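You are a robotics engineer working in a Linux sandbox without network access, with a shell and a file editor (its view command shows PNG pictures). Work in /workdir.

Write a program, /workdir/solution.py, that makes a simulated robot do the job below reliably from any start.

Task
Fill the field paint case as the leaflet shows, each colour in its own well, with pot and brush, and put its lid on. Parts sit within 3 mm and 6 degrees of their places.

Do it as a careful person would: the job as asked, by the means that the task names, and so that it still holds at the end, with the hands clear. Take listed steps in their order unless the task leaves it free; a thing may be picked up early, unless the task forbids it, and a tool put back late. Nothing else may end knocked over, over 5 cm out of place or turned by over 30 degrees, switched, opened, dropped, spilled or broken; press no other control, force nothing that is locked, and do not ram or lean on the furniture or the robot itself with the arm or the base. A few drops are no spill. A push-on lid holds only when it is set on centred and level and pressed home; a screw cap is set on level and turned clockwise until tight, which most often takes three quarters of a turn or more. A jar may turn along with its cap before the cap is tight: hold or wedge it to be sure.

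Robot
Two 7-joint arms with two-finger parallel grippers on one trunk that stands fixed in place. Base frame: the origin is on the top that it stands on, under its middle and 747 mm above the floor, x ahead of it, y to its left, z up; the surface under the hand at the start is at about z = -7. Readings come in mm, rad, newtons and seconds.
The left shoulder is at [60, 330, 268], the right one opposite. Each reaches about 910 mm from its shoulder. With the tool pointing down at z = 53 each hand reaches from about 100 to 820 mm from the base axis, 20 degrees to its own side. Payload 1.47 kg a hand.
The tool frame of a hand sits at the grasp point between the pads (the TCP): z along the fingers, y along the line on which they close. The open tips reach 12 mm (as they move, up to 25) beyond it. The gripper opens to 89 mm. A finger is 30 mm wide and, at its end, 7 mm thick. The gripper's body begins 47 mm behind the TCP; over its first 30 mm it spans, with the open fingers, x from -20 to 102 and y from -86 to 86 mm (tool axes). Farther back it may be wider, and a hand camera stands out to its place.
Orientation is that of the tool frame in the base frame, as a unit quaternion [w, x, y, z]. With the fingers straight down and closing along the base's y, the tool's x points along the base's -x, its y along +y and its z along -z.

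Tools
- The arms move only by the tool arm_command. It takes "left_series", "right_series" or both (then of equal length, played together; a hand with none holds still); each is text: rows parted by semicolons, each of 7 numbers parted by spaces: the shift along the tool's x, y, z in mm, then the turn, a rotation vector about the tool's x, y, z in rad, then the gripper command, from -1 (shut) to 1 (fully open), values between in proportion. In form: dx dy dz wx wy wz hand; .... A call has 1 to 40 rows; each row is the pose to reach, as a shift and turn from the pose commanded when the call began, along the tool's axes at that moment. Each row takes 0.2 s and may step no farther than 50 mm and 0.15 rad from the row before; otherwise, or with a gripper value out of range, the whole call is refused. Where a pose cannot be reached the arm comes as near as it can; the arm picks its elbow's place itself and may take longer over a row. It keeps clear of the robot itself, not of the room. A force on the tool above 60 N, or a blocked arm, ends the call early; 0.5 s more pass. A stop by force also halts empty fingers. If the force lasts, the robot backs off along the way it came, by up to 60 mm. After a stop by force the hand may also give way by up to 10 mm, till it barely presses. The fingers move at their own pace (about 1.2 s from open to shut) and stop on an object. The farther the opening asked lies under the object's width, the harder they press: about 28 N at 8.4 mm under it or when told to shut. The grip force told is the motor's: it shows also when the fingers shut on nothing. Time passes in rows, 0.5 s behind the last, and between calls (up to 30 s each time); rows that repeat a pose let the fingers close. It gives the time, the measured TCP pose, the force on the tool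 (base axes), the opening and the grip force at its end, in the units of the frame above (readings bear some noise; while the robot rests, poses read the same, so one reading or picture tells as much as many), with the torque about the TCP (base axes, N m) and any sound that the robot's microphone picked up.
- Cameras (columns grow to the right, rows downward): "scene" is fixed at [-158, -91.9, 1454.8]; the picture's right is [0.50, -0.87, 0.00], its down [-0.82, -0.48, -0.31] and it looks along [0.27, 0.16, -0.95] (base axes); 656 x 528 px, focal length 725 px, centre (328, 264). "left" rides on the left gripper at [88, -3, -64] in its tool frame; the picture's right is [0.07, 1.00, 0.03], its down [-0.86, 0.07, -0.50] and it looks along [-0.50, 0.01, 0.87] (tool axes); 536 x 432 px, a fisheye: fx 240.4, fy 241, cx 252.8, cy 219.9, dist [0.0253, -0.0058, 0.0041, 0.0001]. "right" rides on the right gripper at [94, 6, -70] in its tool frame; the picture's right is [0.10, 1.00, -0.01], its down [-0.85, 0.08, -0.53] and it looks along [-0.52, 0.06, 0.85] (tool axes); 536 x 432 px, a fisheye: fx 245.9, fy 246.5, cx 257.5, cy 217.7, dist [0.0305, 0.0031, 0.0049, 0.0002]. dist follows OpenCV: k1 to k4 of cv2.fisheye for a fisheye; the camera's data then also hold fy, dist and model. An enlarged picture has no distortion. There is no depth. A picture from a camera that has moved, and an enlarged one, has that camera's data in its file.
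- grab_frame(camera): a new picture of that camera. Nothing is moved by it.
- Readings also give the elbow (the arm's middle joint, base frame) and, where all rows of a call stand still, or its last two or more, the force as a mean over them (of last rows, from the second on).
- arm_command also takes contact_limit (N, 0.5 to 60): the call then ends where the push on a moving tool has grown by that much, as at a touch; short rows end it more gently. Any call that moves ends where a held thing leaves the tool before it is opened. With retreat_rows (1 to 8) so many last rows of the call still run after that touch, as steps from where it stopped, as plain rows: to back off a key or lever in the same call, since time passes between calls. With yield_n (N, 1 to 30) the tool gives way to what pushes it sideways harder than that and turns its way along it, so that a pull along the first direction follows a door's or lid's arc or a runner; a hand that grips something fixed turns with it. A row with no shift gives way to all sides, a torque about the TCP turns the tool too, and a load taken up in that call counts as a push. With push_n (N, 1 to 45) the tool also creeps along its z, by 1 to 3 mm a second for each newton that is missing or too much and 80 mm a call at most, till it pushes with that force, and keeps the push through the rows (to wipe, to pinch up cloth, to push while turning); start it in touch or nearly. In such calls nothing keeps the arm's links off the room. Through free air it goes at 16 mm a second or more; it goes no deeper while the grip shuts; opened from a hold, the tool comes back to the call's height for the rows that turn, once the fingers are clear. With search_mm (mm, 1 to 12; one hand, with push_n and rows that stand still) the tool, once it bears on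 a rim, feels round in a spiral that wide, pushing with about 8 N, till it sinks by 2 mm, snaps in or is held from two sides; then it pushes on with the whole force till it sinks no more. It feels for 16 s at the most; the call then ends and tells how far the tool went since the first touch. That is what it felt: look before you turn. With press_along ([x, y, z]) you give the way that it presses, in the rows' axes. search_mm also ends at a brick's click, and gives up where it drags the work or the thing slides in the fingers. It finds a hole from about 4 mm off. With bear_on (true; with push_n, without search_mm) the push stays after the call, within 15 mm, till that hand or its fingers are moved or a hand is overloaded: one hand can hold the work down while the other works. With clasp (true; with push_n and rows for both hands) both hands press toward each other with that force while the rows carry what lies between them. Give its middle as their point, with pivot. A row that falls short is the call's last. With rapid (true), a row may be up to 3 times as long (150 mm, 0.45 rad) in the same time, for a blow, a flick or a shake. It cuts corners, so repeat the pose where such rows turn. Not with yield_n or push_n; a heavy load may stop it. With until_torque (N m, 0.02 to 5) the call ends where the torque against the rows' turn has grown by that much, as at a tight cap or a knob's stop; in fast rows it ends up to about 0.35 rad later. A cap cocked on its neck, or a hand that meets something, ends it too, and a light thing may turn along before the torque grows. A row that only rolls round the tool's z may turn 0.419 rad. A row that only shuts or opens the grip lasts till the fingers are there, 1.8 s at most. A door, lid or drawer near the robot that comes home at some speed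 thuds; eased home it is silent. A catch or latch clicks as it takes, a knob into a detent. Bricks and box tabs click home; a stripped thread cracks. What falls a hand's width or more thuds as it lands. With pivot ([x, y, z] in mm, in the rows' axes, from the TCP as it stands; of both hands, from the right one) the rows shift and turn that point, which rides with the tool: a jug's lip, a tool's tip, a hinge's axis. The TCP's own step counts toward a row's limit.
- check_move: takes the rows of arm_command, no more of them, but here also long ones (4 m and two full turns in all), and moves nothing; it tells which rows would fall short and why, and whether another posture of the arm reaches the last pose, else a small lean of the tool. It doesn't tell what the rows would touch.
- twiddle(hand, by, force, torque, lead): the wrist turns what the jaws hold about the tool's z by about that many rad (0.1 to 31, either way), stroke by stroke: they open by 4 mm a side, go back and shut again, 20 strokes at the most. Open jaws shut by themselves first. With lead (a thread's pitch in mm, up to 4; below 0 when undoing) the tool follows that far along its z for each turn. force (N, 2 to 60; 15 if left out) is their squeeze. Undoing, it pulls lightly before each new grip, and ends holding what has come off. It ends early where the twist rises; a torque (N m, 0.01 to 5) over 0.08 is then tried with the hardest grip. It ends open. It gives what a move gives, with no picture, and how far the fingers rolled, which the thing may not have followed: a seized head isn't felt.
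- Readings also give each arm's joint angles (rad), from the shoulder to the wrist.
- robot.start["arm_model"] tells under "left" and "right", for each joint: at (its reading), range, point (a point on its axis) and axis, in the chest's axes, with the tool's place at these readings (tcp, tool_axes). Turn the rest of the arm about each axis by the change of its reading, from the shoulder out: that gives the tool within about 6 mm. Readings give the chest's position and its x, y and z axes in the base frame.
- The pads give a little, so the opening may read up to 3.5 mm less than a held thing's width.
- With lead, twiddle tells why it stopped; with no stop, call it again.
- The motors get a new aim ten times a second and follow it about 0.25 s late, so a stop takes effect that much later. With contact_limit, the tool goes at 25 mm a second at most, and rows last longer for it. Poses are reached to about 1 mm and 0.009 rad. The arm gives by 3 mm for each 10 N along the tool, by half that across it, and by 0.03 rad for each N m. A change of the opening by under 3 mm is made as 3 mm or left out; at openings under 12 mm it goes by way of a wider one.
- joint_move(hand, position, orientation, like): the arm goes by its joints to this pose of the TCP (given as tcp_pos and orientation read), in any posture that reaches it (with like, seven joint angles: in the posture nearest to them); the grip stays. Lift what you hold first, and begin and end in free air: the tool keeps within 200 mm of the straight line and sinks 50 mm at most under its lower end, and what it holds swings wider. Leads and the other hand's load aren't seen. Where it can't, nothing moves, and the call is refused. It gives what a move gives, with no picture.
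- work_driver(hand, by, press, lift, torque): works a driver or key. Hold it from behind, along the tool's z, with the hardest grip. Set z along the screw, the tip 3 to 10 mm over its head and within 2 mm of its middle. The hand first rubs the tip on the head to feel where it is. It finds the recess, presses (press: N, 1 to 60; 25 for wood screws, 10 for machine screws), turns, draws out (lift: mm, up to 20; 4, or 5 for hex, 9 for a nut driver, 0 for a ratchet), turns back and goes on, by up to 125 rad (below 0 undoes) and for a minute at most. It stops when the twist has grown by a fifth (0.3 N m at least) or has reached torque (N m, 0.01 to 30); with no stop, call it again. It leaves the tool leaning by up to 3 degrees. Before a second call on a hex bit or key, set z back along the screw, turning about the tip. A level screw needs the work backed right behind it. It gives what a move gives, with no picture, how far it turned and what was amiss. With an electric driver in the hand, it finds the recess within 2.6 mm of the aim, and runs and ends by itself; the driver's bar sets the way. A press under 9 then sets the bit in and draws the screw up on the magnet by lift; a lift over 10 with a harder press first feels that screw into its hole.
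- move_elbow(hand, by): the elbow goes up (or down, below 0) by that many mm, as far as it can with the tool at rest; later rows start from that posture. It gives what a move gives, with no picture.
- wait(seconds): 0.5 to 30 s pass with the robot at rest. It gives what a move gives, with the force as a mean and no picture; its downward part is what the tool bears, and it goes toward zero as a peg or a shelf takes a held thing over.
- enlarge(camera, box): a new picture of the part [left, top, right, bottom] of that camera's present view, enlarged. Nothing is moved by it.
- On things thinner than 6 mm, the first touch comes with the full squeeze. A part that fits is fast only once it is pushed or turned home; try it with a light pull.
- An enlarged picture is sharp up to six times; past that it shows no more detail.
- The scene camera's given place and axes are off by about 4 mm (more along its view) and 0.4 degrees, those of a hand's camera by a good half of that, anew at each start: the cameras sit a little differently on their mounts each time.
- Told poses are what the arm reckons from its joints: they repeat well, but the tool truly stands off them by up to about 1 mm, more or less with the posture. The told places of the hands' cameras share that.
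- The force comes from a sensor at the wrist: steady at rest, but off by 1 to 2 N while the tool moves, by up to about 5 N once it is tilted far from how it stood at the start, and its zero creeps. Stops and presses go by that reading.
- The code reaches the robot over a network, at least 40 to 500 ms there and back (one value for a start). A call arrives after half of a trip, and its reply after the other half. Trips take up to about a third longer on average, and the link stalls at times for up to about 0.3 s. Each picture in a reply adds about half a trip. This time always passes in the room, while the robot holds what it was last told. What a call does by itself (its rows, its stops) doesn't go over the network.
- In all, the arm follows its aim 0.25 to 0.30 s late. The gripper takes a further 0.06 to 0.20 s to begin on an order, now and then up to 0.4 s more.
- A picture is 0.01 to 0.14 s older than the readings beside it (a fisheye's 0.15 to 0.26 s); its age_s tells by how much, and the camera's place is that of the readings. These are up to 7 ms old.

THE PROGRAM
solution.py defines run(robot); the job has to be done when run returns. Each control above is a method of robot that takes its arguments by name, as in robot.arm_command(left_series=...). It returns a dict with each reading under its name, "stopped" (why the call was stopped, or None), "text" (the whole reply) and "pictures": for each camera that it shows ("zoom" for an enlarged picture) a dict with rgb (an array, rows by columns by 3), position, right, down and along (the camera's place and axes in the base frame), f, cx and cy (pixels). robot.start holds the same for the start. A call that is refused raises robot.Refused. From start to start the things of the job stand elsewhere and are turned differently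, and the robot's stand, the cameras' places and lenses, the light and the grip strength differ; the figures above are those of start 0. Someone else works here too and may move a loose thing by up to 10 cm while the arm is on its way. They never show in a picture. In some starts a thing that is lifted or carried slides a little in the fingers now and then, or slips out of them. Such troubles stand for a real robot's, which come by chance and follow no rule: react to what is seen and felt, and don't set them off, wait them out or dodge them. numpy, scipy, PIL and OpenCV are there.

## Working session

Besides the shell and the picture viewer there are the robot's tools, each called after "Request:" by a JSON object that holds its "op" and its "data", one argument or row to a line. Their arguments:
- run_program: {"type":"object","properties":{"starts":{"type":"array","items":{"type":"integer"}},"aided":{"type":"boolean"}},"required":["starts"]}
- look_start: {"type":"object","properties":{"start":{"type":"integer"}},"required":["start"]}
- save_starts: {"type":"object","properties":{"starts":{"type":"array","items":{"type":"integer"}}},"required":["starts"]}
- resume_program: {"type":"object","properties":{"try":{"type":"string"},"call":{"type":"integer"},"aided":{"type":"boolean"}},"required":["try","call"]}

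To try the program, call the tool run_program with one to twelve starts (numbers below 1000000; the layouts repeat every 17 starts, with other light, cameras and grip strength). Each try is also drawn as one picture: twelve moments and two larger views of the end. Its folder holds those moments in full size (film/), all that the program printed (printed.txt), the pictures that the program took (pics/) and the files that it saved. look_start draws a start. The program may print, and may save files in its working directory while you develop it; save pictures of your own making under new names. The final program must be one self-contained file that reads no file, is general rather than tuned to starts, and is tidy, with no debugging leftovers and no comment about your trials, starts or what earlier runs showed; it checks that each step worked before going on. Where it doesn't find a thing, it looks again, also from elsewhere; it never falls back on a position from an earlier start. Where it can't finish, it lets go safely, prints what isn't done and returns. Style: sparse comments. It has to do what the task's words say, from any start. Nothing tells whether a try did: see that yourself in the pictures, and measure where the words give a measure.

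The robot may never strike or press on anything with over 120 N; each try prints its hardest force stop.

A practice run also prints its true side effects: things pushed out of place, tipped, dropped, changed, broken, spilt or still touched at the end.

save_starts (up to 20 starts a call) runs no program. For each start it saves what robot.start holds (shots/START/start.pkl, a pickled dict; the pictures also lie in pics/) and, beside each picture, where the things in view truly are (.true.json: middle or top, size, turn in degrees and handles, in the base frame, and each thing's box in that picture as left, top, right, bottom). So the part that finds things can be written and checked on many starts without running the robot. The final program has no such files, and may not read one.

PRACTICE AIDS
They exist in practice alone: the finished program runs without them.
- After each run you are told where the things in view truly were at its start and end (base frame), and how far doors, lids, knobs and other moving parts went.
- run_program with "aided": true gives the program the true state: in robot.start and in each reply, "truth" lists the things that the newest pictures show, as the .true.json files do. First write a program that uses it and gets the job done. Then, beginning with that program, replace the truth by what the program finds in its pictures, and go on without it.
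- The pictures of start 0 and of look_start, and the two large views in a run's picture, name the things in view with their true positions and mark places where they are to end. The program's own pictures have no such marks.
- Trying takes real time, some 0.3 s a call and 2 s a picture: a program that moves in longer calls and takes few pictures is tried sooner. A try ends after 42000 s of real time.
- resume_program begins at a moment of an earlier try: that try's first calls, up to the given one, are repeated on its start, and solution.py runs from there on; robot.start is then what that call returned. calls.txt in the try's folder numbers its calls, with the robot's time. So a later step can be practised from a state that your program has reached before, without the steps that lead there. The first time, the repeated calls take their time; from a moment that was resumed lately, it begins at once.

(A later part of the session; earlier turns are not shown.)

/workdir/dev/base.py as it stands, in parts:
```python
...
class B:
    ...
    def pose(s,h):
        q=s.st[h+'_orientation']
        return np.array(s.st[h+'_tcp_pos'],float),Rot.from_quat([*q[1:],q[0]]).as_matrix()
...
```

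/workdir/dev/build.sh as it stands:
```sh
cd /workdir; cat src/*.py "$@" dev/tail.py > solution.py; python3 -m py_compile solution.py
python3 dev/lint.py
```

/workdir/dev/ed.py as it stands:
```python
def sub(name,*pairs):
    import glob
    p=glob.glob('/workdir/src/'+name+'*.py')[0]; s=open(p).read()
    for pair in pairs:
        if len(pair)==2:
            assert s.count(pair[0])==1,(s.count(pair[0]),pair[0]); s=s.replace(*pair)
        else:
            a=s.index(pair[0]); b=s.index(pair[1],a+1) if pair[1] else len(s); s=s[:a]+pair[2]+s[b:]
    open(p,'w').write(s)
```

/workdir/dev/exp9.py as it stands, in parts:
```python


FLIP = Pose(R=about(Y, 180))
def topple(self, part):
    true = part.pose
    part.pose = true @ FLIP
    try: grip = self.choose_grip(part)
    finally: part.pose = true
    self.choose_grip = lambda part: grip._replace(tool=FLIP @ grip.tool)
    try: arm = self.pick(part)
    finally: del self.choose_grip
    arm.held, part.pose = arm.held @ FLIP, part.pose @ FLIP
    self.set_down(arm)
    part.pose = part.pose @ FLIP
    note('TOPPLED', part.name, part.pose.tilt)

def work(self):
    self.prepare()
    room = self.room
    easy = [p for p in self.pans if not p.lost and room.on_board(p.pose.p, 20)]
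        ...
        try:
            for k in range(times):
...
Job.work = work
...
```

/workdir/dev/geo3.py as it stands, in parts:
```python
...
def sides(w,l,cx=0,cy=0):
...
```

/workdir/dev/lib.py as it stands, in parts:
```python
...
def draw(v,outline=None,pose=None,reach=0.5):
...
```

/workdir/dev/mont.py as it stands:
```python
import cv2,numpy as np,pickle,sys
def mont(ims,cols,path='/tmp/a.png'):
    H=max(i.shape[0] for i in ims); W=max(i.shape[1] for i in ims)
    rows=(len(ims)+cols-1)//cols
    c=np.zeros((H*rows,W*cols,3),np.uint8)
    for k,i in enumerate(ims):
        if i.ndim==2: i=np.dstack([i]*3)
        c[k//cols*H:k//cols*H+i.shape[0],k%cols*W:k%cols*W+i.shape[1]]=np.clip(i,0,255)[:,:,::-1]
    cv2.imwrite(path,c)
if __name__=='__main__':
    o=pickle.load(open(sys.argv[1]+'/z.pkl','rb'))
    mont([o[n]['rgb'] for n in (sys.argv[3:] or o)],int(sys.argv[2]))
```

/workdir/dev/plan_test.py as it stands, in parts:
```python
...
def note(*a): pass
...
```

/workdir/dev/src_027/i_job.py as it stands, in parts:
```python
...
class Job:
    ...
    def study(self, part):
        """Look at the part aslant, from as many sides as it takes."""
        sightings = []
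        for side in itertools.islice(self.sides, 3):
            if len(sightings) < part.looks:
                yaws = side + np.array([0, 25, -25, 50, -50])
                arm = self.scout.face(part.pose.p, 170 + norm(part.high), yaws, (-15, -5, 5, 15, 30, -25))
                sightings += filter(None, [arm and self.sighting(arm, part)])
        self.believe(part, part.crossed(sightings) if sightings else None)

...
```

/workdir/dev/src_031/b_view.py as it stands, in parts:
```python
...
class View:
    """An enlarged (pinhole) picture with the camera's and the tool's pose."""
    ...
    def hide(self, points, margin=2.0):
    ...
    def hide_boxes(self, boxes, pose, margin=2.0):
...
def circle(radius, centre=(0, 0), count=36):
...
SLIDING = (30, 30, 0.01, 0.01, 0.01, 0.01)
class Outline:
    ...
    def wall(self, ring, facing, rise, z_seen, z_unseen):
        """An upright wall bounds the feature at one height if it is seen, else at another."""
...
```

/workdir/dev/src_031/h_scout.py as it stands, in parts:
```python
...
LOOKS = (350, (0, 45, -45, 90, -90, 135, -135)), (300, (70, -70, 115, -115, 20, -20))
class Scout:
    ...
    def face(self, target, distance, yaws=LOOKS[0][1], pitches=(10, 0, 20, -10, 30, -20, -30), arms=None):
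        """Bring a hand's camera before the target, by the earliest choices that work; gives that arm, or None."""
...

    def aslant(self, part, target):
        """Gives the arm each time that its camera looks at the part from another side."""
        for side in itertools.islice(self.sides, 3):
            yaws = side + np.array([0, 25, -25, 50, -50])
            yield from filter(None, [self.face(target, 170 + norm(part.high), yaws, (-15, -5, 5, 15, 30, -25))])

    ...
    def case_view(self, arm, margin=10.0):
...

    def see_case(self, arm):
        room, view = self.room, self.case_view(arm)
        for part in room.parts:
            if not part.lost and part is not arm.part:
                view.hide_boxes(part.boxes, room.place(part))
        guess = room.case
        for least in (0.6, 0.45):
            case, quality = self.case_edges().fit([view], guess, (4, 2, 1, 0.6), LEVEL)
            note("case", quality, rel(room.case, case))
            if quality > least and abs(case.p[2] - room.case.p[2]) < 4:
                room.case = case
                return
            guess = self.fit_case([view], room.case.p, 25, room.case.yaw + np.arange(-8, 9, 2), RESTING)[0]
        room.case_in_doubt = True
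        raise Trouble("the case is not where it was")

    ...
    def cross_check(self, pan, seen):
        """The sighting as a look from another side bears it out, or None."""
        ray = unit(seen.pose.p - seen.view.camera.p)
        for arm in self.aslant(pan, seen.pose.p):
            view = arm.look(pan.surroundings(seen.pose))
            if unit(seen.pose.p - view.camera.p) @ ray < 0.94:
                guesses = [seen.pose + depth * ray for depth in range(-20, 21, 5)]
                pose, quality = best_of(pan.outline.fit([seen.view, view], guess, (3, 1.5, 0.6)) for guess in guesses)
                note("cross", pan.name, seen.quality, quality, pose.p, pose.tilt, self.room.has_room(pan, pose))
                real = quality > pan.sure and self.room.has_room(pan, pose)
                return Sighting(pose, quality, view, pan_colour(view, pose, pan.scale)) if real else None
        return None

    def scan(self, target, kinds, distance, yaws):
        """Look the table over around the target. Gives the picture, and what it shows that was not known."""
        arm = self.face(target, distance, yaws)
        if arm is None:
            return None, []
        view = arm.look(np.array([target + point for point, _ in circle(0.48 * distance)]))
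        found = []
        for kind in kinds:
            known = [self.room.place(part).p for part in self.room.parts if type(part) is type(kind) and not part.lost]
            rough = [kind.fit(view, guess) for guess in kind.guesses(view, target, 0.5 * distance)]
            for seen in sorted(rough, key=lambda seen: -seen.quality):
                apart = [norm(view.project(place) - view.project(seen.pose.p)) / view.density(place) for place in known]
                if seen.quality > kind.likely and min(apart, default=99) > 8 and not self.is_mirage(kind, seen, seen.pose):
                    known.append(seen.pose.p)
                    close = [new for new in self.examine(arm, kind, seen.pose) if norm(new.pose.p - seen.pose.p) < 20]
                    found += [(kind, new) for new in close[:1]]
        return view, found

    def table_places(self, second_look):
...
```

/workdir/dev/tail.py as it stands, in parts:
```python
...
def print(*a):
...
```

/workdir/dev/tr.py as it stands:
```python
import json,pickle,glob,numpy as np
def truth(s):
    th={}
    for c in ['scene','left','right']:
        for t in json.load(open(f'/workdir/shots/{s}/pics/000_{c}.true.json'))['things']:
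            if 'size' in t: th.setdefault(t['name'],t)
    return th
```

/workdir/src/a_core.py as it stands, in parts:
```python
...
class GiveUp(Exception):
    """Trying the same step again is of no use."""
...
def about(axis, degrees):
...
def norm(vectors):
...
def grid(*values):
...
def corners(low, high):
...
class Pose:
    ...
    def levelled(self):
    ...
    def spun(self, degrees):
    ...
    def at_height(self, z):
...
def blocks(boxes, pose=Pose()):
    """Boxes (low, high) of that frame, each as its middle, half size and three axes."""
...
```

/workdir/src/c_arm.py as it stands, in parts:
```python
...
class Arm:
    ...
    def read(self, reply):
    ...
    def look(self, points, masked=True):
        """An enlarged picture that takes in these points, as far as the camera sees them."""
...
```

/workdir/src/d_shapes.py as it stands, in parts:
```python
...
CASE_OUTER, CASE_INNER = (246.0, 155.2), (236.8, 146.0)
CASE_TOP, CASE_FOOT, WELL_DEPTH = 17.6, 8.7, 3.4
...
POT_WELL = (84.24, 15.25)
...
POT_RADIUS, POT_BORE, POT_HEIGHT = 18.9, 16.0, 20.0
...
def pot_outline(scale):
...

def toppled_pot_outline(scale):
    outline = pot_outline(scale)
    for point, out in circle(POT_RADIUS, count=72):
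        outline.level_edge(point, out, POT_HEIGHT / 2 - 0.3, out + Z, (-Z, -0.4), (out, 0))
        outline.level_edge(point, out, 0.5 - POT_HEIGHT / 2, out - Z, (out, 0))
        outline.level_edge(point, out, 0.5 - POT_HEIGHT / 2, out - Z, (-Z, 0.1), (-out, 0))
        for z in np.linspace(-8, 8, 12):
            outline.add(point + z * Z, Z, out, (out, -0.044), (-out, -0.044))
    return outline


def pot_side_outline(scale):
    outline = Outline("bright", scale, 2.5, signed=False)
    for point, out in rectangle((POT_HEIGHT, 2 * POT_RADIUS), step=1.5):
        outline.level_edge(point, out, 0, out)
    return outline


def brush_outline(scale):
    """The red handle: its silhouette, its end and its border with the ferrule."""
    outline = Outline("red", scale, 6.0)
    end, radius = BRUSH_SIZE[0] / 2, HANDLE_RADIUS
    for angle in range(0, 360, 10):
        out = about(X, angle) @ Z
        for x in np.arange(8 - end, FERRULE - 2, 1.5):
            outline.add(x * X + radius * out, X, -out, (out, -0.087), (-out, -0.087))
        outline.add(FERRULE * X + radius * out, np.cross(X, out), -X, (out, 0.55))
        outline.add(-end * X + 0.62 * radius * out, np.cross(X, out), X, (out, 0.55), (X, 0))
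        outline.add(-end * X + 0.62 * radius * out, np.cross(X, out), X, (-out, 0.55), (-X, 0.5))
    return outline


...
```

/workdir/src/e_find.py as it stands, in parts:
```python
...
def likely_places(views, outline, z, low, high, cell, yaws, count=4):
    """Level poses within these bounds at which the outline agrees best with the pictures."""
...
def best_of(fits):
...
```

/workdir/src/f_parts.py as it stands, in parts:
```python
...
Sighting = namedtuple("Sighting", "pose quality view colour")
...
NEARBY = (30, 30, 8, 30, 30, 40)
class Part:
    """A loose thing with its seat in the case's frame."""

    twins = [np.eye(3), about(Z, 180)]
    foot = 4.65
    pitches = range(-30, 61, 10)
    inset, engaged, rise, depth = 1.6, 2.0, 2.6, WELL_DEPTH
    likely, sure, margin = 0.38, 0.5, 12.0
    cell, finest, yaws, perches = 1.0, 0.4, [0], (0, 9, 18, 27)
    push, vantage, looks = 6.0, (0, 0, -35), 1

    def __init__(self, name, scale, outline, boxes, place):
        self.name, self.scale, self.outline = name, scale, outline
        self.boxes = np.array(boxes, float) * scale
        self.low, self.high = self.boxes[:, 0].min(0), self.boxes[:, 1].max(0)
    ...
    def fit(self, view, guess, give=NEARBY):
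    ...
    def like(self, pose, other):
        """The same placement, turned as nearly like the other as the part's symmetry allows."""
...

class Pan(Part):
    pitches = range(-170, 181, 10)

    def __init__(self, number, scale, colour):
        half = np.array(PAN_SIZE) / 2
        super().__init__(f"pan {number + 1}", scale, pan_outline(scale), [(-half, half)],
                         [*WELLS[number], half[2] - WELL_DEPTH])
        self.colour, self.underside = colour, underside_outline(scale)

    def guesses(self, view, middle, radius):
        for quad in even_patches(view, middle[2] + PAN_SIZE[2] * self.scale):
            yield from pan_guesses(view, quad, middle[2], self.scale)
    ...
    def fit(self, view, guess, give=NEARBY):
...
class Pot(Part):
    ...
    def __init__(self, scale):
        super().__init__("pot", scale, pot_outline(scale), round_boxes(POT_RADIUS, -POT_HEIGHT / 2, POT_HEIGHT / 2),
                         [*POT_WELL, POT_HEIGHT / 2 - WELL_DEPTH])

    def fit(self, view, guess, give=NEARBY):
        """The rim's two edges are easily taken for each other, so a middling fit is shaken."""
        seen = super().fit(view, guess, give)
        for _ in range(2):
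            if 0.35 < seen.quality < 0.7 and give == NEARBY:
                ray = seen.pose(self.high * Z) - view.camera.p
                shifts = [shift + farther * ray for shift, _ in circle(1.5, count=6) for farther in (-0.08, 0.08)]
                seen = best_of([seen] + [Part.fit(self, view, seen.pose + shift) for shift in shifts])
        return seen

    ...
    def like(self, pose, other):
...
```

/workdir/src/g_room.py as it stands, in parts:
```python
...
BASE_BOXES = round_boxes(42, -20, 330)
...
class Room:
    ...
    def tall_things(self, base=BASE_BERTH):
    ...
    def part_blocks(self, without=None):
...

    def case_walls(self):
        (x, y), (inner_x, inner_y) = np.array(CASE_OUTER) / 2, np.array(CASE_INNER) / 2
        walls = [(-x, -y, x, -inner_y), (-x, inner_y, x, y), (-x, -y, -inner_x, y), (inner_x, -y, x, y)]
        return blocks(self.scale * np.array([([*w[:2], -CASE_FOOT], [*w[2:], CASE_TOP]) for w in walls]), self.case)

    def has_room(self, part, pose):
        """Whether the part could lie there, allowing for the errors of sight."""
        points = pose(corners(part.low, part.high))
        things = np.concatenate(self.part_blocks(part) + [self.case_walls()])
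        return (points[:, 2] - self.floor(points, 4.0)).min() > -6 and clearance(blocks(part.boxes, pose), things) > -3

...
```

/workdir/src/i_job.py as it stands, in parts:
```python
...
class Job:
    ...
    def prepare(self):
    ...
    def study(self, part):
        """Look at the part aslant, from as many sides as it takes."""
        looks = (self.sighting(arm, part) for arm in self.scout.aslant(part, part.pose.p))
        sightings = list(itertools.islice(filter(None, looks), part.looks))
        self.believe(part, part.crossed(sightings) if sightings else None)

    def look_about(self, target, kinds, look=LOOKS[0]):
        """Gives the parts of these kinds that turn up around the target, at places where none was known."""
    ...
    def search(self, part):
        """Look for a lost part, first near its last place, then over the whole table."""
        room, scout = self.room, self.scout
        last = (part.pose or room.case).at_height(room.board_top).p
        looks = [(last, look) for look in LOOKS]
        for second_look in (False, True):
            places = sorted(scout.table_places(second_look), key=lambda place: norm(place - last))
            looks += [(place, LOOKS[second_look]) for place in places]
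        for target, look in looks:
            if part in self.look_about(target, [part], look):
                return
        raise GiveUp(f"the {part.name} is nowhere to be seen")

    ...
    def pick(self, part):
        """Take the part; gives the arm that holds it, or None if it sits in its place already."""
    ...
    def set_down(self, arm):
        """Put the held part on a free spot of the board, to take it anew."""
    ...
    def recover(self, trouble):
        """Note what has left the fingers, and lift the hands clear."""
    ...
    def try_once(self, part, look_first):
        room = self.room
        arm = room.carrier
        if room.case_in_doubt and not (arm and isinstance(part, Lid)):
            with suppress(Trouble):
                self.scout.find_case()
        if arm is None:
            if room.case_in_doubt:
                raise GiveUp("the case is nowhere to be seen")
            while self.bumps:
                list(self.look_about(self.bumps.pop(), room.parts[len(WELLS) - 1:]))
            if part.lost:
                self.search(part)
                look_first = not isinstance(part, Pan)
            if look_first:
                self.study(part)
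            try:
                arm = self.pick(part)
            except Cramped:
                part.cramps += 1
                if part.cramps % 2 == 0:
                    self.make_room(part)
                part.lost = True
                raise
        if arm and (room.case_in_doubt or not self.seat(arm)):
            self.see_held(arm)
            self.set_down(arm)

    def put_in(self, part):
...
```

```bash
cd /workdir && cp -r src dev/src_034 && cat > dev/exp10.py <<'EOF'


def shots(self, part, tag):
    rng = np.random.default_rng(len(REC.log))
    target = part.pose.at_height(self.room.board_top).p + np.r_[rng.uniform(-50, 50, 2), 0]
    out = []
    for middle, distance, radius in ((target, 300, 120), (part.pose.p, 200, 40)):
        for side in (0, 90, -90):
            arm = self.scout.face(middle, distance, side + np.array([0, 25, -25, 50, -50]), (-15, -5, 5, 15, 30, -25))
            if arm:
                v = arm.look(np.array([middle + p for p, _ in circle(radius)]))
                out.append(dict(rgb=np.uint8(v.rgb.round()), cam=(v.camera.p, v.camera.R), f=v.f, centre=v.centre, hidden=np.packbits(v.hidden), radius=radius))
    room = self.room
    SHOTS.append(dict(tag=tag, views=out, target=target, truth=REC.truth['steel water pot'], scale=room.scale, case=(room.case.p, room.case.R), board_top=room.board_top,
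                      things=np.concatenate(room.part_blocks(part) + [room.case_walls()] + room.clutter), tall=np.concatenate(room.tall_things(BASE_BOXES)), pose=(part.pose.p, part.pose.R)))
    _pk.dump(SHOTS, open('shots.pkl', 'wb'))
SHOTS = []

def work(self):
    self.prepare()
    pot = self.room.parts[13]
    Pot.pitches = range(-170, 181, 10)
    for k in range(2):
        try:
            topple(self, pot)
            self.see = lambda arm, part: None
            t = REC.truth['steel water pot']
            pot.pose = Pose(t['centre'], pot.pose.R @ about(Y, min(range(-40, 41), key=lambda a: abs((pot.pose @ Pose(R=about(Y, a))).tilt - t['tilt']))))
            note('TRUTH', t)
            shots(self, pot, k)
        except Trouble as t: self.recover(t)
Job.work = work
EOF
sh dev/build.sh dev/exp9.py dev/exp10.py
```

```text
unused pot_side_outline
unused toppled_pot_outline
```

Request:
{"op": "run_program", "data": {
  "starts": [0,2,5,9,11,16],
  "aided": true
}}

```text
start 0: the program ran to its end; ended at 285 s after 274 calls; force stops 0; side effects: none; picture: runs/035_start0/film.png
truly, at the start (base frame, mm): large yellow paint pan middle [131.0, 149.0, -1.0], turned 134.0 degrees; large orange paint pan middle [308.0, 296.0, 10.0], turned -134.0 degrees; large red paint pan middle [309.0, 206.0, 10.0], turned 67.0 degrees; large pink paint pan middle [265.0, -249.0, 10.0], turned -129.0 degrees; large purple paint pan middle [219.0, -309.0, 10.0], turned -14.0 degrees; large blue paint pan middle [186.0, 231.0, 7.0], turned -86.0 degrees; large teal paint pan middle [293.0, -126.0, 10.0], turned -165.0 degrees; large green paint pan middle [85.0, -115.0, -1.0], turned 13.0 degrees; large beige paint pan middle [103.0, -185.0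, -1.0], turned -125.0 degrees; large brown paint pan middle [242.0, 408.0, 8.0], turned -47.0 degrees; large grey paint pan middle [171.0, -78.0, -1.0], turned 161.0 degrees; large black paint pan middle [359.0, 411.0, 6.0], turned 133.0 degrees; steel water pot middle [447.0, 307.0, 14.0], turned -21.0 degrees; red travel brush middle [420.0, 151.0, 15.0], turned 89.0 degrees; paint case lid middle [433.0, -238.0, 19.0], turned 90.0 degrees; paint case leaflet middle [621.0, 6.0, 125.0], turned -91.0 degrees
truly, at the end (base frame, mm): large yellow paint pan middle [131.0, 149.0, -1.0], turned 134.0 degrees; large orange paint pan middle [308.0, 296.0, 10.0], turned -134.0 degrees; large red paint pan middle [309.0, 206.0, 10.0], turned 67.0 degrees; large pink paint pan middle [265.0, -249.0, 10.0], turned -129.0 degrees; large purple paint pan middle [219.0, -309.0, 10.0], turned -14.0 degrees; large blue paint pan middle [186.0, 231.0, 7.0], turned -87.0 degrees; large teal paint pan middle [293.0, -126.0, 10.0], turned -165.0 degrees; large green paint pan middle [85.0, -115.0, -1.0], turned 13.0 degrees; large beige paint pan middle [103.0, -185.0, -1.0], turned -125.0 degrees; large brown paint pan middle [242.0, 408.0, 7.0], turned -48.0 degrees; large grey paint pan middle [171.0, -78.0, -1.0], turned 161.0 degrees; large black paint pan middle [359.0, 411.0, 6.0], turned 132.0 degrees; steel water pot middle [443.0, 306.0, 14.0], turned -155.0 degrees; red travel brush middle [420.0, 151.0, 15.0], turned 89.0 degrees; paint case lid middle [433.0, -238.0, 19.0], turned 90.0 degrees; teal t-shirt middle [388.0, 609.0, 23.0], its own corners (two of the hem, then the upper outer ends) [[311.0, 632.0, -6.0], [376.0, 581.0, -3.0], [374.0, 524.0, -6.0], [334.0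, 700.0, -6.0]], the middle of its top edge [485.0, 583.0, 2.0], 18% lying open
Not done. Not in place: pan 1, pan 2, pan 3, pan 4, pan 5, pan 6, pan 7, pan 8, pan 9, pan 10, pan 11, pan 12, brush, pot, lid
real 348 s, cpu 28 s, 280 MB

start 2: the program ran to its end; ended at 271 s after 274 calls; force stops 0; side effects: none; picture: runs/035_start2/film.png
truly, at the start (base frame, mm): large yellow paint pan middle [209.0, 156.0, 10.0], turned 174.0 degrees; large orange paint pan middle [253.0, -380.0, 10.0], turned 28.0 degrees; large red paint pan middle [147.0, -2.0, -1.0], turned 49.0 degrees; large pink paint pan middle [282.0, -361.0, 10.0], turned 32.0 degrees; large purple paint pan middle [137.0, -413.0, -1.0], turned 120.0 degrees; large blue paint pan middle [252.0, -437.0, 10.0], turned -86.0 degrees; large teal paint pan middle [168.0, 57.0, -1.0], turned -141.0 degrees; large green paint pan middle [172.0, -139.0, -1.0], turned -1.0 degrees; large beige paint pan middle [122.0, -254.0, -1.0], turned -51.0 degrees; large brown paint pan middle [250.0, 67.0, 10.0], turned 173.0 degrees; large grey paint pan middle [370.0, 129.0, 10.0], turned -135.0 degrees; large black paint pan middle [275.0, 264.0, 6.0], turned -3.0 degrees; steel water pot middle [451.0, 125.0, 14.0], turned -134.0 degrees; red travel brush middle [417.0, 19.0, 15.0], turned -86.0 degrees; paint case lid middle [432.0, -353.0, 19.0], turned 102.0 degrees; paint work board middle [359.0, -125.0, 4.0], turned -86.0 degrees
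truly, at the end (base frame, mm): large yellow paint pan middle [209.0, 155.0, 10.0], turned 173.0 degrees; large orange paint pan middle [253.0, -380.0, 10.0], turned 28.0 degrees; large red paint pan middle [147.0, -2.0, -1.0], turned 49.0 degrees; large pink paint pan middle [282.0, -361.0, 10.0], turned 32.0 degrees; large purple paint pan middle [137.0, -413.0, -1.0], turned 120.0 degrees; large blue paint pan middle [252.0, -437.0, 10.0], turned -86.0 degrees; large teal paint pan middle [168.0, 57.0, -1.0], turned -141.0 degrees; large green paint pan middle [172.0, -139.0, -1.0], turned -1.0 degrees; large beige paint pan middle [122.0, -254.0, -1.0], turned -51.0 degrees; large brown paint pan middle [250.0, 67.0, 10.0], turned 173.0 degrees; large grey paint pan middle [370.0, 129.0, 10.0], turned -135.0 degrees; large black paint pan middle [275.0, 264.0, 6.0], turned -3.0 degrees; steel water pot middle [450.0, 127.0, 14.0], turned 146.0 degrees; red travel brush middle [417.0, 19.0, 15.0], turned -86.0 degrees; paint case lid middle [432.0, -353.0, 19.0], turned 102.0 degrees; teal t-shirt middle [345.0, 475.0, 23.0], its own corners (two of the hem, then the upper outer ends) [[267.0, 491.0, -5.0], [336.0, 446.0, -2.0], [339.0, 389.0, -6.0], [284.0, 560.0, -6.0]], the middle of its top edge [445.0, 457.0, 2.0], 18% lying open
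Not done. Not in place: pan 1, pan 2, pan 3, pan 4, pan 5, pan 6, pan 7, pan 8, pan 9, pan 10, pan 11, pan 12, brush, pot, lid
real 329 s, cpu 28 s, 283 MB

start 5: the program ran to its end; ended at 266 s after 254 calls; force stops 0; side effects: none; picture: runs/035_start5/film.png
truly, at the start (base frame, mm): large yellow paint pan middle [264.0, 305.0, 11.0], turned -152.0 degrees; large orange paint pan middle [297.0, 218.0, 11.0], turned -67.0 degrees; large red paint pan middle [117.0, 101.0, 0.0], turned 67.0 degrees; large pink paint pan middle [198.0, -206.0, 0.0], turned 164.0 degrees; large purple paint pan middle [348.0, 212.0, 11.0], turned 167.0 degrees; large blue paint pan middle [163.0, 179.0, 0.0], turned 122.0 degrees; large teal paint pan middle [318.0, -373.0, 11.0], turned 41.0 degrees; large green paint pan middle [103.0, -229.0, 0.0], turned 116.0 degrees; large beige paint pan middle [191.0, -117.0, 0.0], turned 173.0 degrees; large brown paint pan middle [178.0, 251.0, 11.0], turned -153.0 degrees; large grey paint pan middle [336.0, -231.0, 11.0], turned -111.0 degrees; large black paint pan middle [336.0, -275.0, 11.0], turned -98.0 degrees; steel water pot middle [387.0, 311.0, 15.0], turned 26.0 degrees; red travel brush middle [426.0, 118.0, 14.0], turned 111.0 degrees; paint case lid middle [463.0, -286.0, 20.0], turned 103.0 degrees; paint work board middle [369.0, -42.0, 5.0], turned -83.0 degrees
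truly, at the end (base frame, mm): large yellow paint pan middle [264.0, 305.0, 11.0], turned -152.0 degrees; large orange paint pan middle [297.0, 218.0, 11.0], turned -67.0 degrees; large red paint pan middle [117.0, 101.0, 0.0], turned 67.0 degrees; large pink paint pan middle [198.0, -206.0, 0.0], turned 164.0 degrees; large purple paint pan middle [348.0, 212.0, 11.0], turned 167.0 degrees; large blue paint pan middle [163.0, 179.0, 0.0], turned 122.0 degrees; large teal paint pan middle [318.0, -373.0, 11.0], turned 41.0 degrees; large green paint pan middle [103.0, -229.0, 0.0], turned 116.0 degrees; large beige paint pan middle [191.0, -117.0, 0.0], turned 173.0 degrees; large brown paint pan middle [178.0, 251.0, 11.0], turned -153.0 degrees; large grey paint pan middle [336.0, -231.0, 11.0], turned -111.0 degrees; large black paint pan middle [336.0, -275.0, 11.0], turned -98.0 degrees; steel water pot middle [370.0, 281.0, 15.0], turned -179.0 degrees; red travel brush middle [426.0, 117.0, 14.0], turned 111.0 degrees; paint case lid middle [463.0, -286.0, 20.0], turned 103.0 degrees; teal t-shirt middle [325.0, 557.0, 24.0], its own corners (two of the hem, then the upper outer ends) [[246.0, 568.0, -4.0], [318.0, 527.0, -1.0], [323.0, 471.0, -5.0], [260.0, 639.0, -5.0]], the middle of its top edge [426.0, 544.0, 3.0], 18% lying open
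Not done. Not in place: pan 1, pan 2, pan 3, pan 4, pan 5, pan 6, pan 7, pan 8, pan 9, pan 10, pan 11, pan 12, brush, pot, lid
real 318 s, cpu 25 s, 273 MB

start 9: the program ran to its end; ended at 283 s after 273 calls; force stops 0; side effects: none; picture: runs/035_start9/film.png
truly, at the start (base frame, mm): large yellow paint pan middle [295.0, 202.0, 8.0], turned 98.0 degrees; large orange paint pan middle [62.0, -177.0, -2.0], turned 11.0 degrees; large red paint pan middle [64.0, 110.0, -2.0], turned 108.0 degrees; large pink paint pan middle [199.0, -242.0, 8.0], turned -58.0 degrees; large purple paint pan middle [236.0, 178.0, 8.0], turned 178.0 degrees; large blue paint pan middle [244.0, 387.0, -2.0], turned -71.0 degrees; large teal paint pan middle [228.0, -296.0, 8.0], turned 100.0 degrees; large green paint pan middle [123.0, -183.0, -2.0], turned -142.0 degrees; large beige paint pan middle [154.0, 50.0, -2.0], turned 159.0 degrees; large brown paint pan middle [247.0, -193.0, 8.0], turned -177.0 degrees; large grey paint pan middle [338.0, 236.0, 8.0], turned 30.0 degrees; large black paint pan middle [360.0, 294.0, 8.0], turned -19.0 degrees; steel water pot middle [464.0, 291.0, 12.0], turned 141.0 degrees; red travel brush middle [410.0, 112.0, 13.0], turned 88.0 degrees; paint case lid middle [392.0, -278.0, 17.0], turned 94.0 degrees; paint case leaflet middle [610.0, -33.0, 124.0], turned -92.0 degrees
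truly, at the end (base frame, mm): large yellow paint pan middle [295.0, 202.0, 8.0], turned 98.0 degrees; large orange paint pan middle [62.0, -177.0, -2.0], turned 11.0 degrees; large red paint pan middle [64.0, 110.0, -2.0], turned 108.0 degrees; large pink paint pan middle [199.0, -242.0, 8.0], turned -58.0 degrees; large purple paint pan middle [236.0, 178.0, 8.0], turned 178.0 degrees; large blue paint pan middle [244.0, 387.0, -2.0], turned -71.0 degrees; large teal paint pan middle [228.0, -296.0, 8.0], turned 100.0 degrees; large green paint pan middle [123.0, -183.0, -2.0], turned -142.0 degrees; large beige paint pan middle [154.0, 50.0, -2.0], turned 159.0 degrees; large brown paint pan middle [247.0, -193.0, 8.0], turned -177.0 degrees; large grey paint pan middle [338.0, 236.0, 8.0], turned 30.0 degrees; large black paint pan middle [360.0, 294.0, 8.0], turned -19.0 degrees; steel water pot middle [444.0, 299.0, 12.0], turned 24.0 degrees; red travel brush middle [410.0, 112.0, 13.0], turned 88.0 degrees; paint case lid middle [392.0, -278.0, 17.0], turned 94.0 degrees; teal t-shirt middle [392.0, 576.0, 22.0], its own corners (two of the hem, then the upper outer ends) [[316.0, 601.0, -7.0], [380.0, 548.0, -4.0], [376.0, 492.0, -7.0], [341.0, 668.0, -7.0]], the middle of its top edge [489.0, 548.0, 1.0], 18% lying open
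Not done. Not in place: pan 1, pan 2, pan 3, pan 4, pan 5, pan 6, pan 7, pan 8, pan 9, pan 10, pan 11, pan 12, brush, pot, lid
real 336 s, cpu 27 s, 291 MB

start 11: the program ran to its end; ended at 277 s after 261 calls; force stops 0; side effects: none; picture: runs/035_start11/film.png
truly, at the start (base frame, mm): large yellow paint pan middle [258.0, -123.0, 15.0], turned -28.0 degrees; large orange paint pan middle [323.0, 269.0, 15.0], turned -173.0 degrees; large red paint pan middle [264.0, -351.0, 15.0], turned -72.0 degrees; large pink paint pan middle [156.0, 25.0, 5.0], turned 89.0 degrees; large purple paint pan middle [283.0, 210.0, 15.0], turned 139.0 degrees; large blue paint pan middle [201.0, -316.0, 15.0], turned 40.0 degrees; large teal paint pan middle [42.0, 128.0, 5.0], turned -157.0 degrees; large green paint pan middle [192.0, -179.0, 15.0], turned 160.0 degrees; large beige paint pan middle [46.0, -167.0, 5.0], turned -171.0 degrees; large brown paint pan middle [269.0, 307.0, 15.0], turned -23.0 degrees; large grey paint pan middle [379.0, 367.0, 15.0], turned -67.0 degrees; large black paint pan middle [104.0, 135.0, 5.0], turned -32.0 degrees; steel water pot middle [475.0, 297.0, 19.0], turned 50.0 degrees; red travel brush middle [419.0, 139.0, 20.0], turned -93.0 degrees; paint case lid middle [407.0, -246.0, 24.0], turned 87.0 degrees; paint case leaflet middle [617.0, -9.0, 131.0], turned -93.0 degrees
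truly, at the end (base frame, mm): large yellow paint pan middle [258.0, -123.0, 15.0], turned -28.0 degrees; large orange paint pan middle [323.0, 269.0, 15.0], turned -173.0 degrees; large red paint pan middle [264.0, -351.0, 15.0], turned -72.0 degrees; large pink paint pan middle [156.0, 25.0, 5.0], turned 89.0 degrees; large purple paint pan middle [283.0, 210.0, 15.0], turned 139.0 degrees; large blue paint pan middle [201.0, -316.0, 15.0], turned 40.0 degrees; large teal paint pan middle [42.0, 128.0, 5.0], turned -157.0 degrees; large green paint pan middle [192.0, -179.0, 15.0], turned 160.0 degrees; large beige paint pan middle [46.0, -167.0, 5.0], turned -171.0 degrees; large brown paint pan middle [269.0, 307.0, 15.0], turned -23.0 degrees; large grey paint pan middle [379.0, 367.0, 15.0], turned -67.0 degrees; large black paint pan middle [104.0, 135.0, 5.0], turned -32.0 degrees; steel water pot middle [452.0, 300.0, 19.0], turned 135.0 degrees; red travel brush middle [419.0, 139.0, 21.0], turned -93.0 degrees; paint case lid middle [407.0, -246.0, 24.0], turned 87.0 degrees; folded teal t-shirt middle [133.0, 724.0, 30.0], turned -91.0 degrees
Not done. Not in place: pan 1, pan 2, pan 3, pan 4, pan 5, pan 6, pan 7, pan 8, pan 9, pan 10, pan 11, pan 12, brush, pot, lid
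real 338 s, cpu 26 s, 278 MB

start 16: the program ran to its end; ended at 246 s after 232 calls; force stops 0; side effects: none; picture: runs/035_start16/film.png
truly, at the start (base frame, mm): large yellow paint pan middle [156.0, 170.0, 2.0], turned 13.0 degrees; large orange paint pan middle [172.0, -287.0, 13.0], turned -19.0 degrees; large red paint pan middle [73.0, 181.0, 2.0], turned -2.0 degrees; large pink paint pan middle [417.0, 352.0, 13.0], turned -79.0 degrees; large purple paint pan middle [70.0, -219.0, 2.0], turned -156.0 degrees; large blue paint pan middle [257.0, -156.0, 13.0], turned -88.0 degrees; large teal paint pan middle [441.0, 250.0, 13.0], turned 37.0 degrees; large green paint pan middle [400.0, 191.0, 13.0], turned 12.0 degrees; large beige paint pan middle [244.0, -245.0, 13.0], turned -159.0 degrees; large brown paint pan middle [310.0, 206.0, 13.0], turned -141.0 degrees; large grey paint pan middle [52.0, -82.0, 2.0], turned 80.0 degrees; large black paint pan middle [243.0, -326.0, 13.0], turned 65.0 degrees; steel water pot middle [504.0, 274.0, 17.0], turned 90.0 degrees; red travel brush middle [455.0, 113.0, 18.0], turned 80.0 degrees; paint case lid middle [397.0, -287.0, 22.0], turned 84.0 degrees; paint case leaflet middle [630.0, -63.0, 128.0], turned -100.0 degrees
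truly, at the end (base frame, mm): large yellow paint pan middle [156.0, 170.0, 2.0], turned 13.0 degrees; large orange paint pan middle [172.0, -287.0, 13.0], turned -19.0 degrees; large red paint pan middle [73.0, 181.0, 2.0], turned -2.0 degrees; large pink paint pan middle [417.0, 352.0, 13.0], turned -79.0 degrees; large purple paint pan middle [70.0, -219.0, 2.0], turned -156.0 degrees; large blue paint pan middle [257.0, -156.0, 13.0], turned -88.0 degrees; large teal paint pan middle [441.0, 250.0, 13.0], turned 37.0 degrees; large green paint pan middle [400.0, 191.0, 13.0], turned 12.0 degrees; large beige paint pan middle [244.0, -245.0, 13.0], turned -159.0 degrees; large brown paint pan middle [310.0, 206.0, 13.0], turned -141.0 degrees; large grey paint pan middle [52.0, -82.0, 2.0], turned 80.0 degrees; large black paint pan middle [243.0, -326.0, 13.0], turned 65.0 degrees; steel water pot middle [538.0, 278.0, 17.0], turned 119.0 degrees; red travel brush middle [455.0, 113.0, 18.0], turned 80.0 degrees; paint case lid middle [397.0, -287.0, 22.0], turned 84.0 degrees; folded teal t-shirt middle [243.0, 726.0, 27.0], turned -99.0 degrees
Not done. Not in place: pan 1, pan 2, pan 3, pan 4, pan 5, pan 6, pan 7, pan 8, pan 9, pan 10, pan 11, pan 12, brush, pot, lid
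real 296 s, cpu 26 s, 274 MB
```

```bash
cd /workdir; grep -h "TRUTH\|TROUB" runs/035_*/notes.txt | sed "s/.*'centre'/c/; s/'size.*'yaw/ yaw/; s/, 'foot.*//" | tr '\n' ';'; cat > dev/pots.py <<'EOF'
exec(open('/workdir/dev/lib.py').read())
import time
def block_corners(b): return b[0]+(corners(-b[1],b[1]))@b[2:]
def load():
    for f in sorted(glob.glob('/workdir/runs/035_*/shots.pkl')):
        for e in pickle.load(open(f,'rb')):
            V=[]
            for k in e['views']:
                v=View(dict(rgb=k['rgb'],f=k['f'],cx=0,cy=0),Pose(*k['cam']),None); v.centre=k['centre']; v.rgb=np.float32(k['rgb']); v.raw=k['rgb']
                v.hidden=np.unpackbits(k['hidden'])[:v.hidden.size].reshape(v.hidden.shape).copy(); v.radius=k['radius']; V.append(v)
            e['name']=f.split('/')[-2][4:]; e['V']=V; yield e
if __name__=='__main__':
  ims=[]
  for e in load():
    s=e['scale']; O=toppled_pot_outline(s); S=pot_side_outline(s); R=pot_outline(s); cen=np.array(e['truth']['centre']); mid=e['target']
    wide=[v for v in e['V'] if v.radius>100]; close=[v for v in e['V'] if v.radius<100]
    for v in wide:
        for b in e['things']: v.hide(block_corners(b))
        v.hide(Pose(*e['case'])(corners([-125,-80,-CASE_FOOT],[125,80,CASE_TOP])*s))
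    t0=time.time()
    A=list(likely_places(wide,S,mid[2]+POT_RADIUS*s+5,mid-110,mid+110,3.0,range(0,180,15),3))
    B=list(likely_places(wide,R,mid[2]+10*s,mid-110,mid+110,2.0,[0],2))
    G=[pl.at_height(mid[2]+POT_RADIUS*s).spun(a)@Pose(R=about(Y,90)) for pl in A+B for a in range(0,360,30)]+[pl@Pose(R=about(Y,180)) for pl in B]
    F=sorted([O.fit(wide,g,(8,4,2,1),NEARBY) for g in G],key=lambda f:-f[1])
    ax=e['pose'][1][:,2]; ang=lambda f:np.degrees(np.arccos(np.clip(f[0].R[:,2]@ax,-1,1)))
    good=[f for f in F if norm(f[0].p-cen)<15]; bad=[f for f in F if norm(f[0].p-cen)>=15]
    C=sorted([O.fit(close,F[0][0]@Pose(R=about(Y,a)),(3,1.5,0.8),NEARBY) for a in (0,180)],key=lambda f:-f[1])
    print(e['name'],e['truth']['tilt'],len(wide),len(close),'cand',[round(norm((p.p-cen)[:2])) for p in A+B],'| found',['%.2f a%d'%(f[1],ang(f)) for f in good[:2]],'| bad',['%.2f'%f[1] for f in bad[:1]],'| close',['%.2f a%d d%.1f'%(f[1],ang(f),norm(f[0].p-cen)) for f in C],'%.1fs'%(time.time()-t0))
    ims.append(cv2.resize(draw(close[0],O,C[0][0],0.8),(300,300)))
  mont(ims,4)
EOF
python3 dev/pots.py
```

```text
c: [454.0, 305.0, 23.0],  yaw': -3.0, 'tilt': 90;c: [443.0, 306.0, 14.0],  yaw': -155.0, 'tilt': 180;c: [461.0, 296.0, 28.0],  yaw': 176.0, 'tilt': 90;c: [452.0, 300.0, 19.0],  yaw': 135.0, 'tilt': 180;c: [510.0, 261.0, 26.0],  yaw': 126.0, 'tilt': 90;#227 t240 TROUBLE stopped in row 1 (left hand): the held thing left the tool; the commanded pose is now the measured one;c: [462.0, 136.0, 14.0],  yaw': -153.0, 'tilt': 0;c: [450.0, 127.0, 14.0],  yaw': 146.0, 'tilt': 0;c: [380.0, 284.0, 24.0],  yaw': 172.0, 'tilt': 90;c: [370.0, 281.0, 15.0],  yaw': -179.0, 'tilt': 180;c: [449.0, 297.0, 21.0],  yaw': 175.0, 'tilt': 90;c: [444.0, 299.0, 12.0],  yaw': 24.0, 'tilt': 180;start0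 90 3 3 cand [168, 161, 156, 13, 177] | found ['0.36 a152', '0.34 a52'] | bad ['0.47'] | close ['0.40 a84 d15.3', '0.30 a98 d15.4'] 0.8s
start0 180 3 3 cand [175, 3, 160, 3, 147] | found ['0.78 a2', '0.47 a87'] | bad ['0.39'] | close ['0.73 a1 d1.6', '0.56 a176 d1.5'] 0.9s
start11 90 3 3 cand [102, 110, 77, 9, 15] | found ['0.73 a1', '0.65 a178'] | bad ['0.46'] | close ['0.78 a1 d1.1', '0.63 a178 d1.0'] 0.9s
start11 180 3 3 cand [104, 7, 108, 1, 107] | found ['0.73 a0', '0.51 a78'] | bad ['0.43'] | close ['0.66 a2 d1.4', '0.53 a176 d1.5'] 0.9s
start16 90 3 3 cand [86, 87, 138, 7, 15] | found ['0.79 a0', '0.62 a178'] | bad ['0.36'] | close ['0.76 a0 d0.7', '0.60 a177 d0.8'] 0.9s
start2 0 3 3 cand [126, 117, 107, 1, 15] | found ['0.71 a132', '0.39 a97'] | bad ['0.49'] | close ['0.84 a47 d0.5', '0.76 a132 d0.5'] 0.9s
start2 0 3 3 cand [6, 92, 104, 1, 15] | found ['0.69 a124', '0.38 a83'] | bad ['0.33'] | close ['0.83 a55 d0.1', '0.74 a124 d0.3'] 0.9s
start5 90 3 3 cand [135, 161, 152, 15, 11] | found ['0.42 a72', '0.31 a76'] | bad ['0.37'] | close ['0.34 a72 d14.7', '0.31 a105 d14.4'] 0.8s
start5 180 3 3 cand [5, 26, 30, 1, 15] | found ['0.77 a2', '0.41 a77'] | bad ['0.25'] | close ['0.75 a1 d1.1', '0.53 a177 d1.0'] 0.9s
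start9 90 3 3 cand [177, 162, 156, 10, 9] | found ['0.51 a83', '0.46 a4'] | bad ['0.42'] | close ['0.45 a96 d12.5', '0.44 a83 d12.8'] 0.8s
start9 180 3 3 cand [1, 190, 70, 2, 12] | found ['0.76 a2', '0.49 a104'] | bad ['0.39'] | close ['0.63 a2 d1.8', '0.54 a176 d1.8'] 0.9s
```

```bash
cd /workdir && python3 - <<'EOF'
s=open('dev/pots.py').read()
s=s.replace("A=list(likely_places(wide,S,mid[2]+POT_RADIUS*s+5,mid-110,mid+110,3.0,range(0,180,15),3))","A=[]").replace("2.0,[0],2))","2.0,[0],4))")
s=s.replace("spun(a)@Pose(R=about(Y,90)) for pl in A+B for a in range(0,360,30)]","spun(a)@Pose(x*X,about(Y,90)) for pl in A+B for a in range(0,360,30) for x in (-10,0,10)]")
open('dev/pots.py','w').write(s)
EOF
python3 dev/pots.py
```

```text
start0 90 3 3 cand [13, 177, 12, 5] | found ['0.82 a0', '0.80 a0'] | bad ['0.47'] | close ['0.83 a1 d0.6', '0.70 a179 d0.5'] 2.0s
start0 180 3 3 cand [3, 147, 14, 122] | found ['0.78 a2', '0.46 a4'] | bad ['0.35'] | close ['0.73 a1 d1.6', '0.56 a176 d1.5'] 1.9s
start11 90 3 3 cand [9, 15, 16, 126] | found ['0.80 a1', '0.79 a1'] | bad ['0.49'] | close ['0.77 a1 d1.1', '0.63 a178 d1.0'] 2.0s
start11 180 3 3 cand [1, 107, 64, 121] | found ['0.73 a0', '0.51 a78'] | bad ['0.47'] | close ['0.66 a2 d1.4', '0.53 a176 d1.5'] 1.9s
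start16 90 3 3 cand [7, 15, 147, 19] | found ['0.80 a0', '0.79 a0'] | bad ['0.42'] | close ['0.75 a0 d0.7', '0.58 a177 d0.7'] 2.0s
start2 0 3 3 cand [1, 15, 149, 21] | found ['0.71 a132', '0.44 a130'] | bad ['0.39'] | close ['0.84 a47 d0.5', '0.76 a132 d0.5'] 1.8s
start2 0 3 3 cand [1, 15, 14, 18] | found ['0.69 a124', '0.49 a60'] | bad ['0.39'] | close ['0.83 a55 d0.1', '0.74 a124 d0.3'] 2.1s
start5 90 3 3 cand [15, 11, 15, 28] | found ['0.71 a0', '0.69 a0'] | bad ['0.37'] | close ['0.76 a0 d0.4', '0.62 a179 d0.4'] 2.1s
start5 180 3 3 cand [1, 15, 83, 113] | found ['0.77 a2', '0.38 a75'] | bad ['0.26'] | close ['0.75 a1 d1.1', '0.53 a177 d1.0'] 1.8s
start9 90 3 3 cand [10, 9, 156, 180] | found ['0.76 a0', '0.74 a1'] | bad ['0.42'] | close ['0.72 a0 d1.3', '0.63 a179 d1.2'] 1.9s
start9 180 3 3 cand [2, 12, 108, 50] | found ['0.76 a2', '0.49 a104'] | bad ['0.35'] | close ['0.63 a2 d1.8', '0.54 a176 d1.8'] 1.9s
```

```bash
cd /workdir && cat > /tmp/e.py <<'EOF'
exec(open('/workdir/dev/ed.py').read())
sub('d', ("def pot_side_outline", "def brush_outline", ""),
 ('''def toppled_pot_outline(scale):
''', '''def whole_pot_outline(scale):
'''))
sub('f', ("    pitches = range(-30, 61, 10)\n", "    pitches = range(-170, 181, 10)\n"),
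 ('''class Pan(Part):
    pitches = range(-170, 181, 10)

''', '''class Pan(Part):
'''),
 ('''                         [*POT_WELL, POT_HEIGHT / 2 - WELL_DEPTH])
''', '''                         [*POT_WELL, POT_HEIGHT / 2 - WELL_DEPTH])
        self.whole = whole_pot_outline(scale)

    def tumbles(self, views, middle, radius):
        """Poses worth a fit, for a pot that lies anyhow at the height of middle."""
        for place in likely_places(views, self.outline, middle[2] + self.high[2], middle - radius, middle + radius, 2.0, [0], 5):
            yield from (place, place @ Pose(R=about(Y, 180)))
            for yaw, shift in grid(range(0, 360, 30), (-10, 0, 10)):
                yield place.at_height(middle[2] + self.high[0]).spun(yaw) @ Pose(shift * X, about(Y, 90))
'''),
 ('''        seen = super().fit(view, guess, give)
        for _ in range(2):''', '''        if guess.tilt > 70:
            return Sighting(*self.whole.fit([view], guess, (3, 1.5), SLIDING), view, None)
        seen = super().fit(view, guess, give)
        for _ in range(2):'''))
sub('g', ('''    def case_walls(self):''', '''    def has_room''', '''    def wall_boxes(self):
        (x, y), (inner_x, inner_y) = np.array(CASE_OUTER) / 2, np.array(CASE_INNER) / 2
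        walls = [(-x, -y, x, -inner_y), (-x, inner_y, x, y), (-x, -y, -inner_x, y), (inner_x, -y, x, y)]
        return self.scale * np.array([([*wall[:2], -CASE_FOOT], [*wall[2:], CASE_TOP]) for wall in walls])

    def case_walls(self):
        return blocks(self.wall_boxes(), self.case)

'''))
sub('h', ('''    def aslant(self, part, target):
        """Gives the arm each time that its camera looks at the part from another side."""''', '''    def aslant(self, target, radius):
        """Gives the arm each time that its camera looks at the target from another side."""'''),
 ("170 + norm(part.high), yaws", "170 + radius, yaws"), ("self.aslant(pan, seen.pose.p)", "self.aslant(seen.pose.p, norm(pan.high))"),
 ('''    def see_case(self, arm):
        room, view = self.room, self.case_view(arm)
        for part in room.parts:
            if not part.lost and part is not arm.part:
                view.hide_boxes(part.boxes, room.place(part))
''', '''    def without_parts(self, view, arm):
        for part in self.room.parts:
            if not part.lost and part is not arm.part:
                view.hide_boxes(part.boxes, self.room.place(part))
        return view

    def see_case(self, arm):
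        room, view = self.room, self.without_parts(self.case_view(arm), arm)
'''),
 ('''    def scan(self''', '''    def find_tumbled(self, pot, target):
        """A pot that has tumbled stands out only in pictures from several sides. Tells whether it was found."""
        room, views = self.room, []
        for arm in self.aslant(target, 130):
            views.append(self.without_parts(arm.look(np.array([target + point for point, _ in circle(120)])), arm))
            views[-1].hide_boxes(room.wall_boxes(), room.case)
        if len(views) < 2:
            return False
        fits = (pot.whole.fit(views, guess, (8, 4, 2, 1), NEARBY) for guess in pot.tumbles(views, target, 110))
        pose, quality = best_of(fit for fit in fits if fit[1] > 0.6 and room.has_room(pot, fit[0]))
        note("tumbled", quality, pose and (pose.p, pose.tilt))
        if pose:
            pot.pose, pot.lost = pot.like(pose, pose.levelled()), False
        return bool(pose)

    def scan(self'''))
sub('i', ("self.scout.aslant(part, part.pose.p)", "self.scout.aslant(part.pose.p, norm(part.high))"),
 ('''        looks = [(last, look) for look in LOOKS]''', '''        raise GiveUp(f"the {part.name} is nowhere''', '''        first, second = (sorted(scout.table_places(again), key=lambda place: norm(place - last)) for again in (False, True))
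        for places, looks in (([last], LOOKS), (first, LOOKS[:1]), (second, LOOKS[1:])):
            if any(part in self.look_about(place, [part], look) for place in places for look in looks):
                return
            if isinstance(part, Pot) and any(scout.find_tumbled(part, place) for place in places):
                return
'''),
 ("look_first = not isinstance(part, Pan)", "look_first = isinstance(part, (Brush, Lid))"))
EOF
python3 /tmp/e.py; sed -i 's/toppled_pot_outline(s); S=pot_side_outline(s)/whole_pot_outline(s)/' dev/pots.py
cat > dev/exp10.py <<'EOF'


def work(self):
    self.prepare()
    pot = self.room.parts[13]
    for times in (2, 1):
        if pot.seated:
            pot.pose, pot.seated, pot.felt_home = self.room.place(pot), False, False
            self.set_down(self.pick(pot))
        try:
            for k in range(times):
                topple(self, pot)
                t = REC.truth['steel water pot']
                pot.pose = Pose(t['centre'], pot.pose.R @ about(Y, min(range(-100, 101), key=lambda a: abs((pot.pose @ Pose(R=about(Y, a))).tilt - t['tilt']) + abs(a) / 100)))
                note('TRUTH', t['centre'], t['tilt'])
        except Trouble as t: self.recover(t)
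        pot.pose = pot.pose.levelled() + np.array([-30, 25, 30])
        pot.lost, pot.stopovers = True, Counter()
        self.put_in(pot)
        if not pot.seated: break
Job.work = work
EOF
sh dev/build.sh dev/exp9.py dev/exp10.py; sed -n '/def search/,/def choose_grip/p' src/i_job.py
```

```text
    def search(self, part):
        """Look for a lost part, first near its last place, then over the whole table."""
        room, scout = self.room, self.scout
        last = (part.pose or room.case).at_height(room.board_top).p
        first, second = (sorted(scout.table_places(again), key=lambda place: norm(place - last)) for again in (False, True))
        for places, looks in (([last], LOOKS), (first, LOOKS[:1]), (second, LOOKS[1:])):
            if any(part in self.look_about(place, [part], look) for place in places for look in looks):
                return
            if isinstance(part, Pot) and any(scout.find_tumbled(part, place) for place in places):
                return
        raise GiveUp(f"the {part.name} is nowhere to be seen")

    def choose_grip(self, part):
```

```bash
cd /workdir && cat > /tmp/e.py <<'EOF'
exec(open('/workdir/dev/ed.py').read())
sub('i', ("look_first = isinstance(part, (Brush, Lid))", "look_first = not isinstance(part, Pan) and part.pose.tilt < 70"))
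EOF
python3 /tmp/e.py; sh dev/build.sh dev/exp9.py dev/exp10.py
```

```text
(no output)
```

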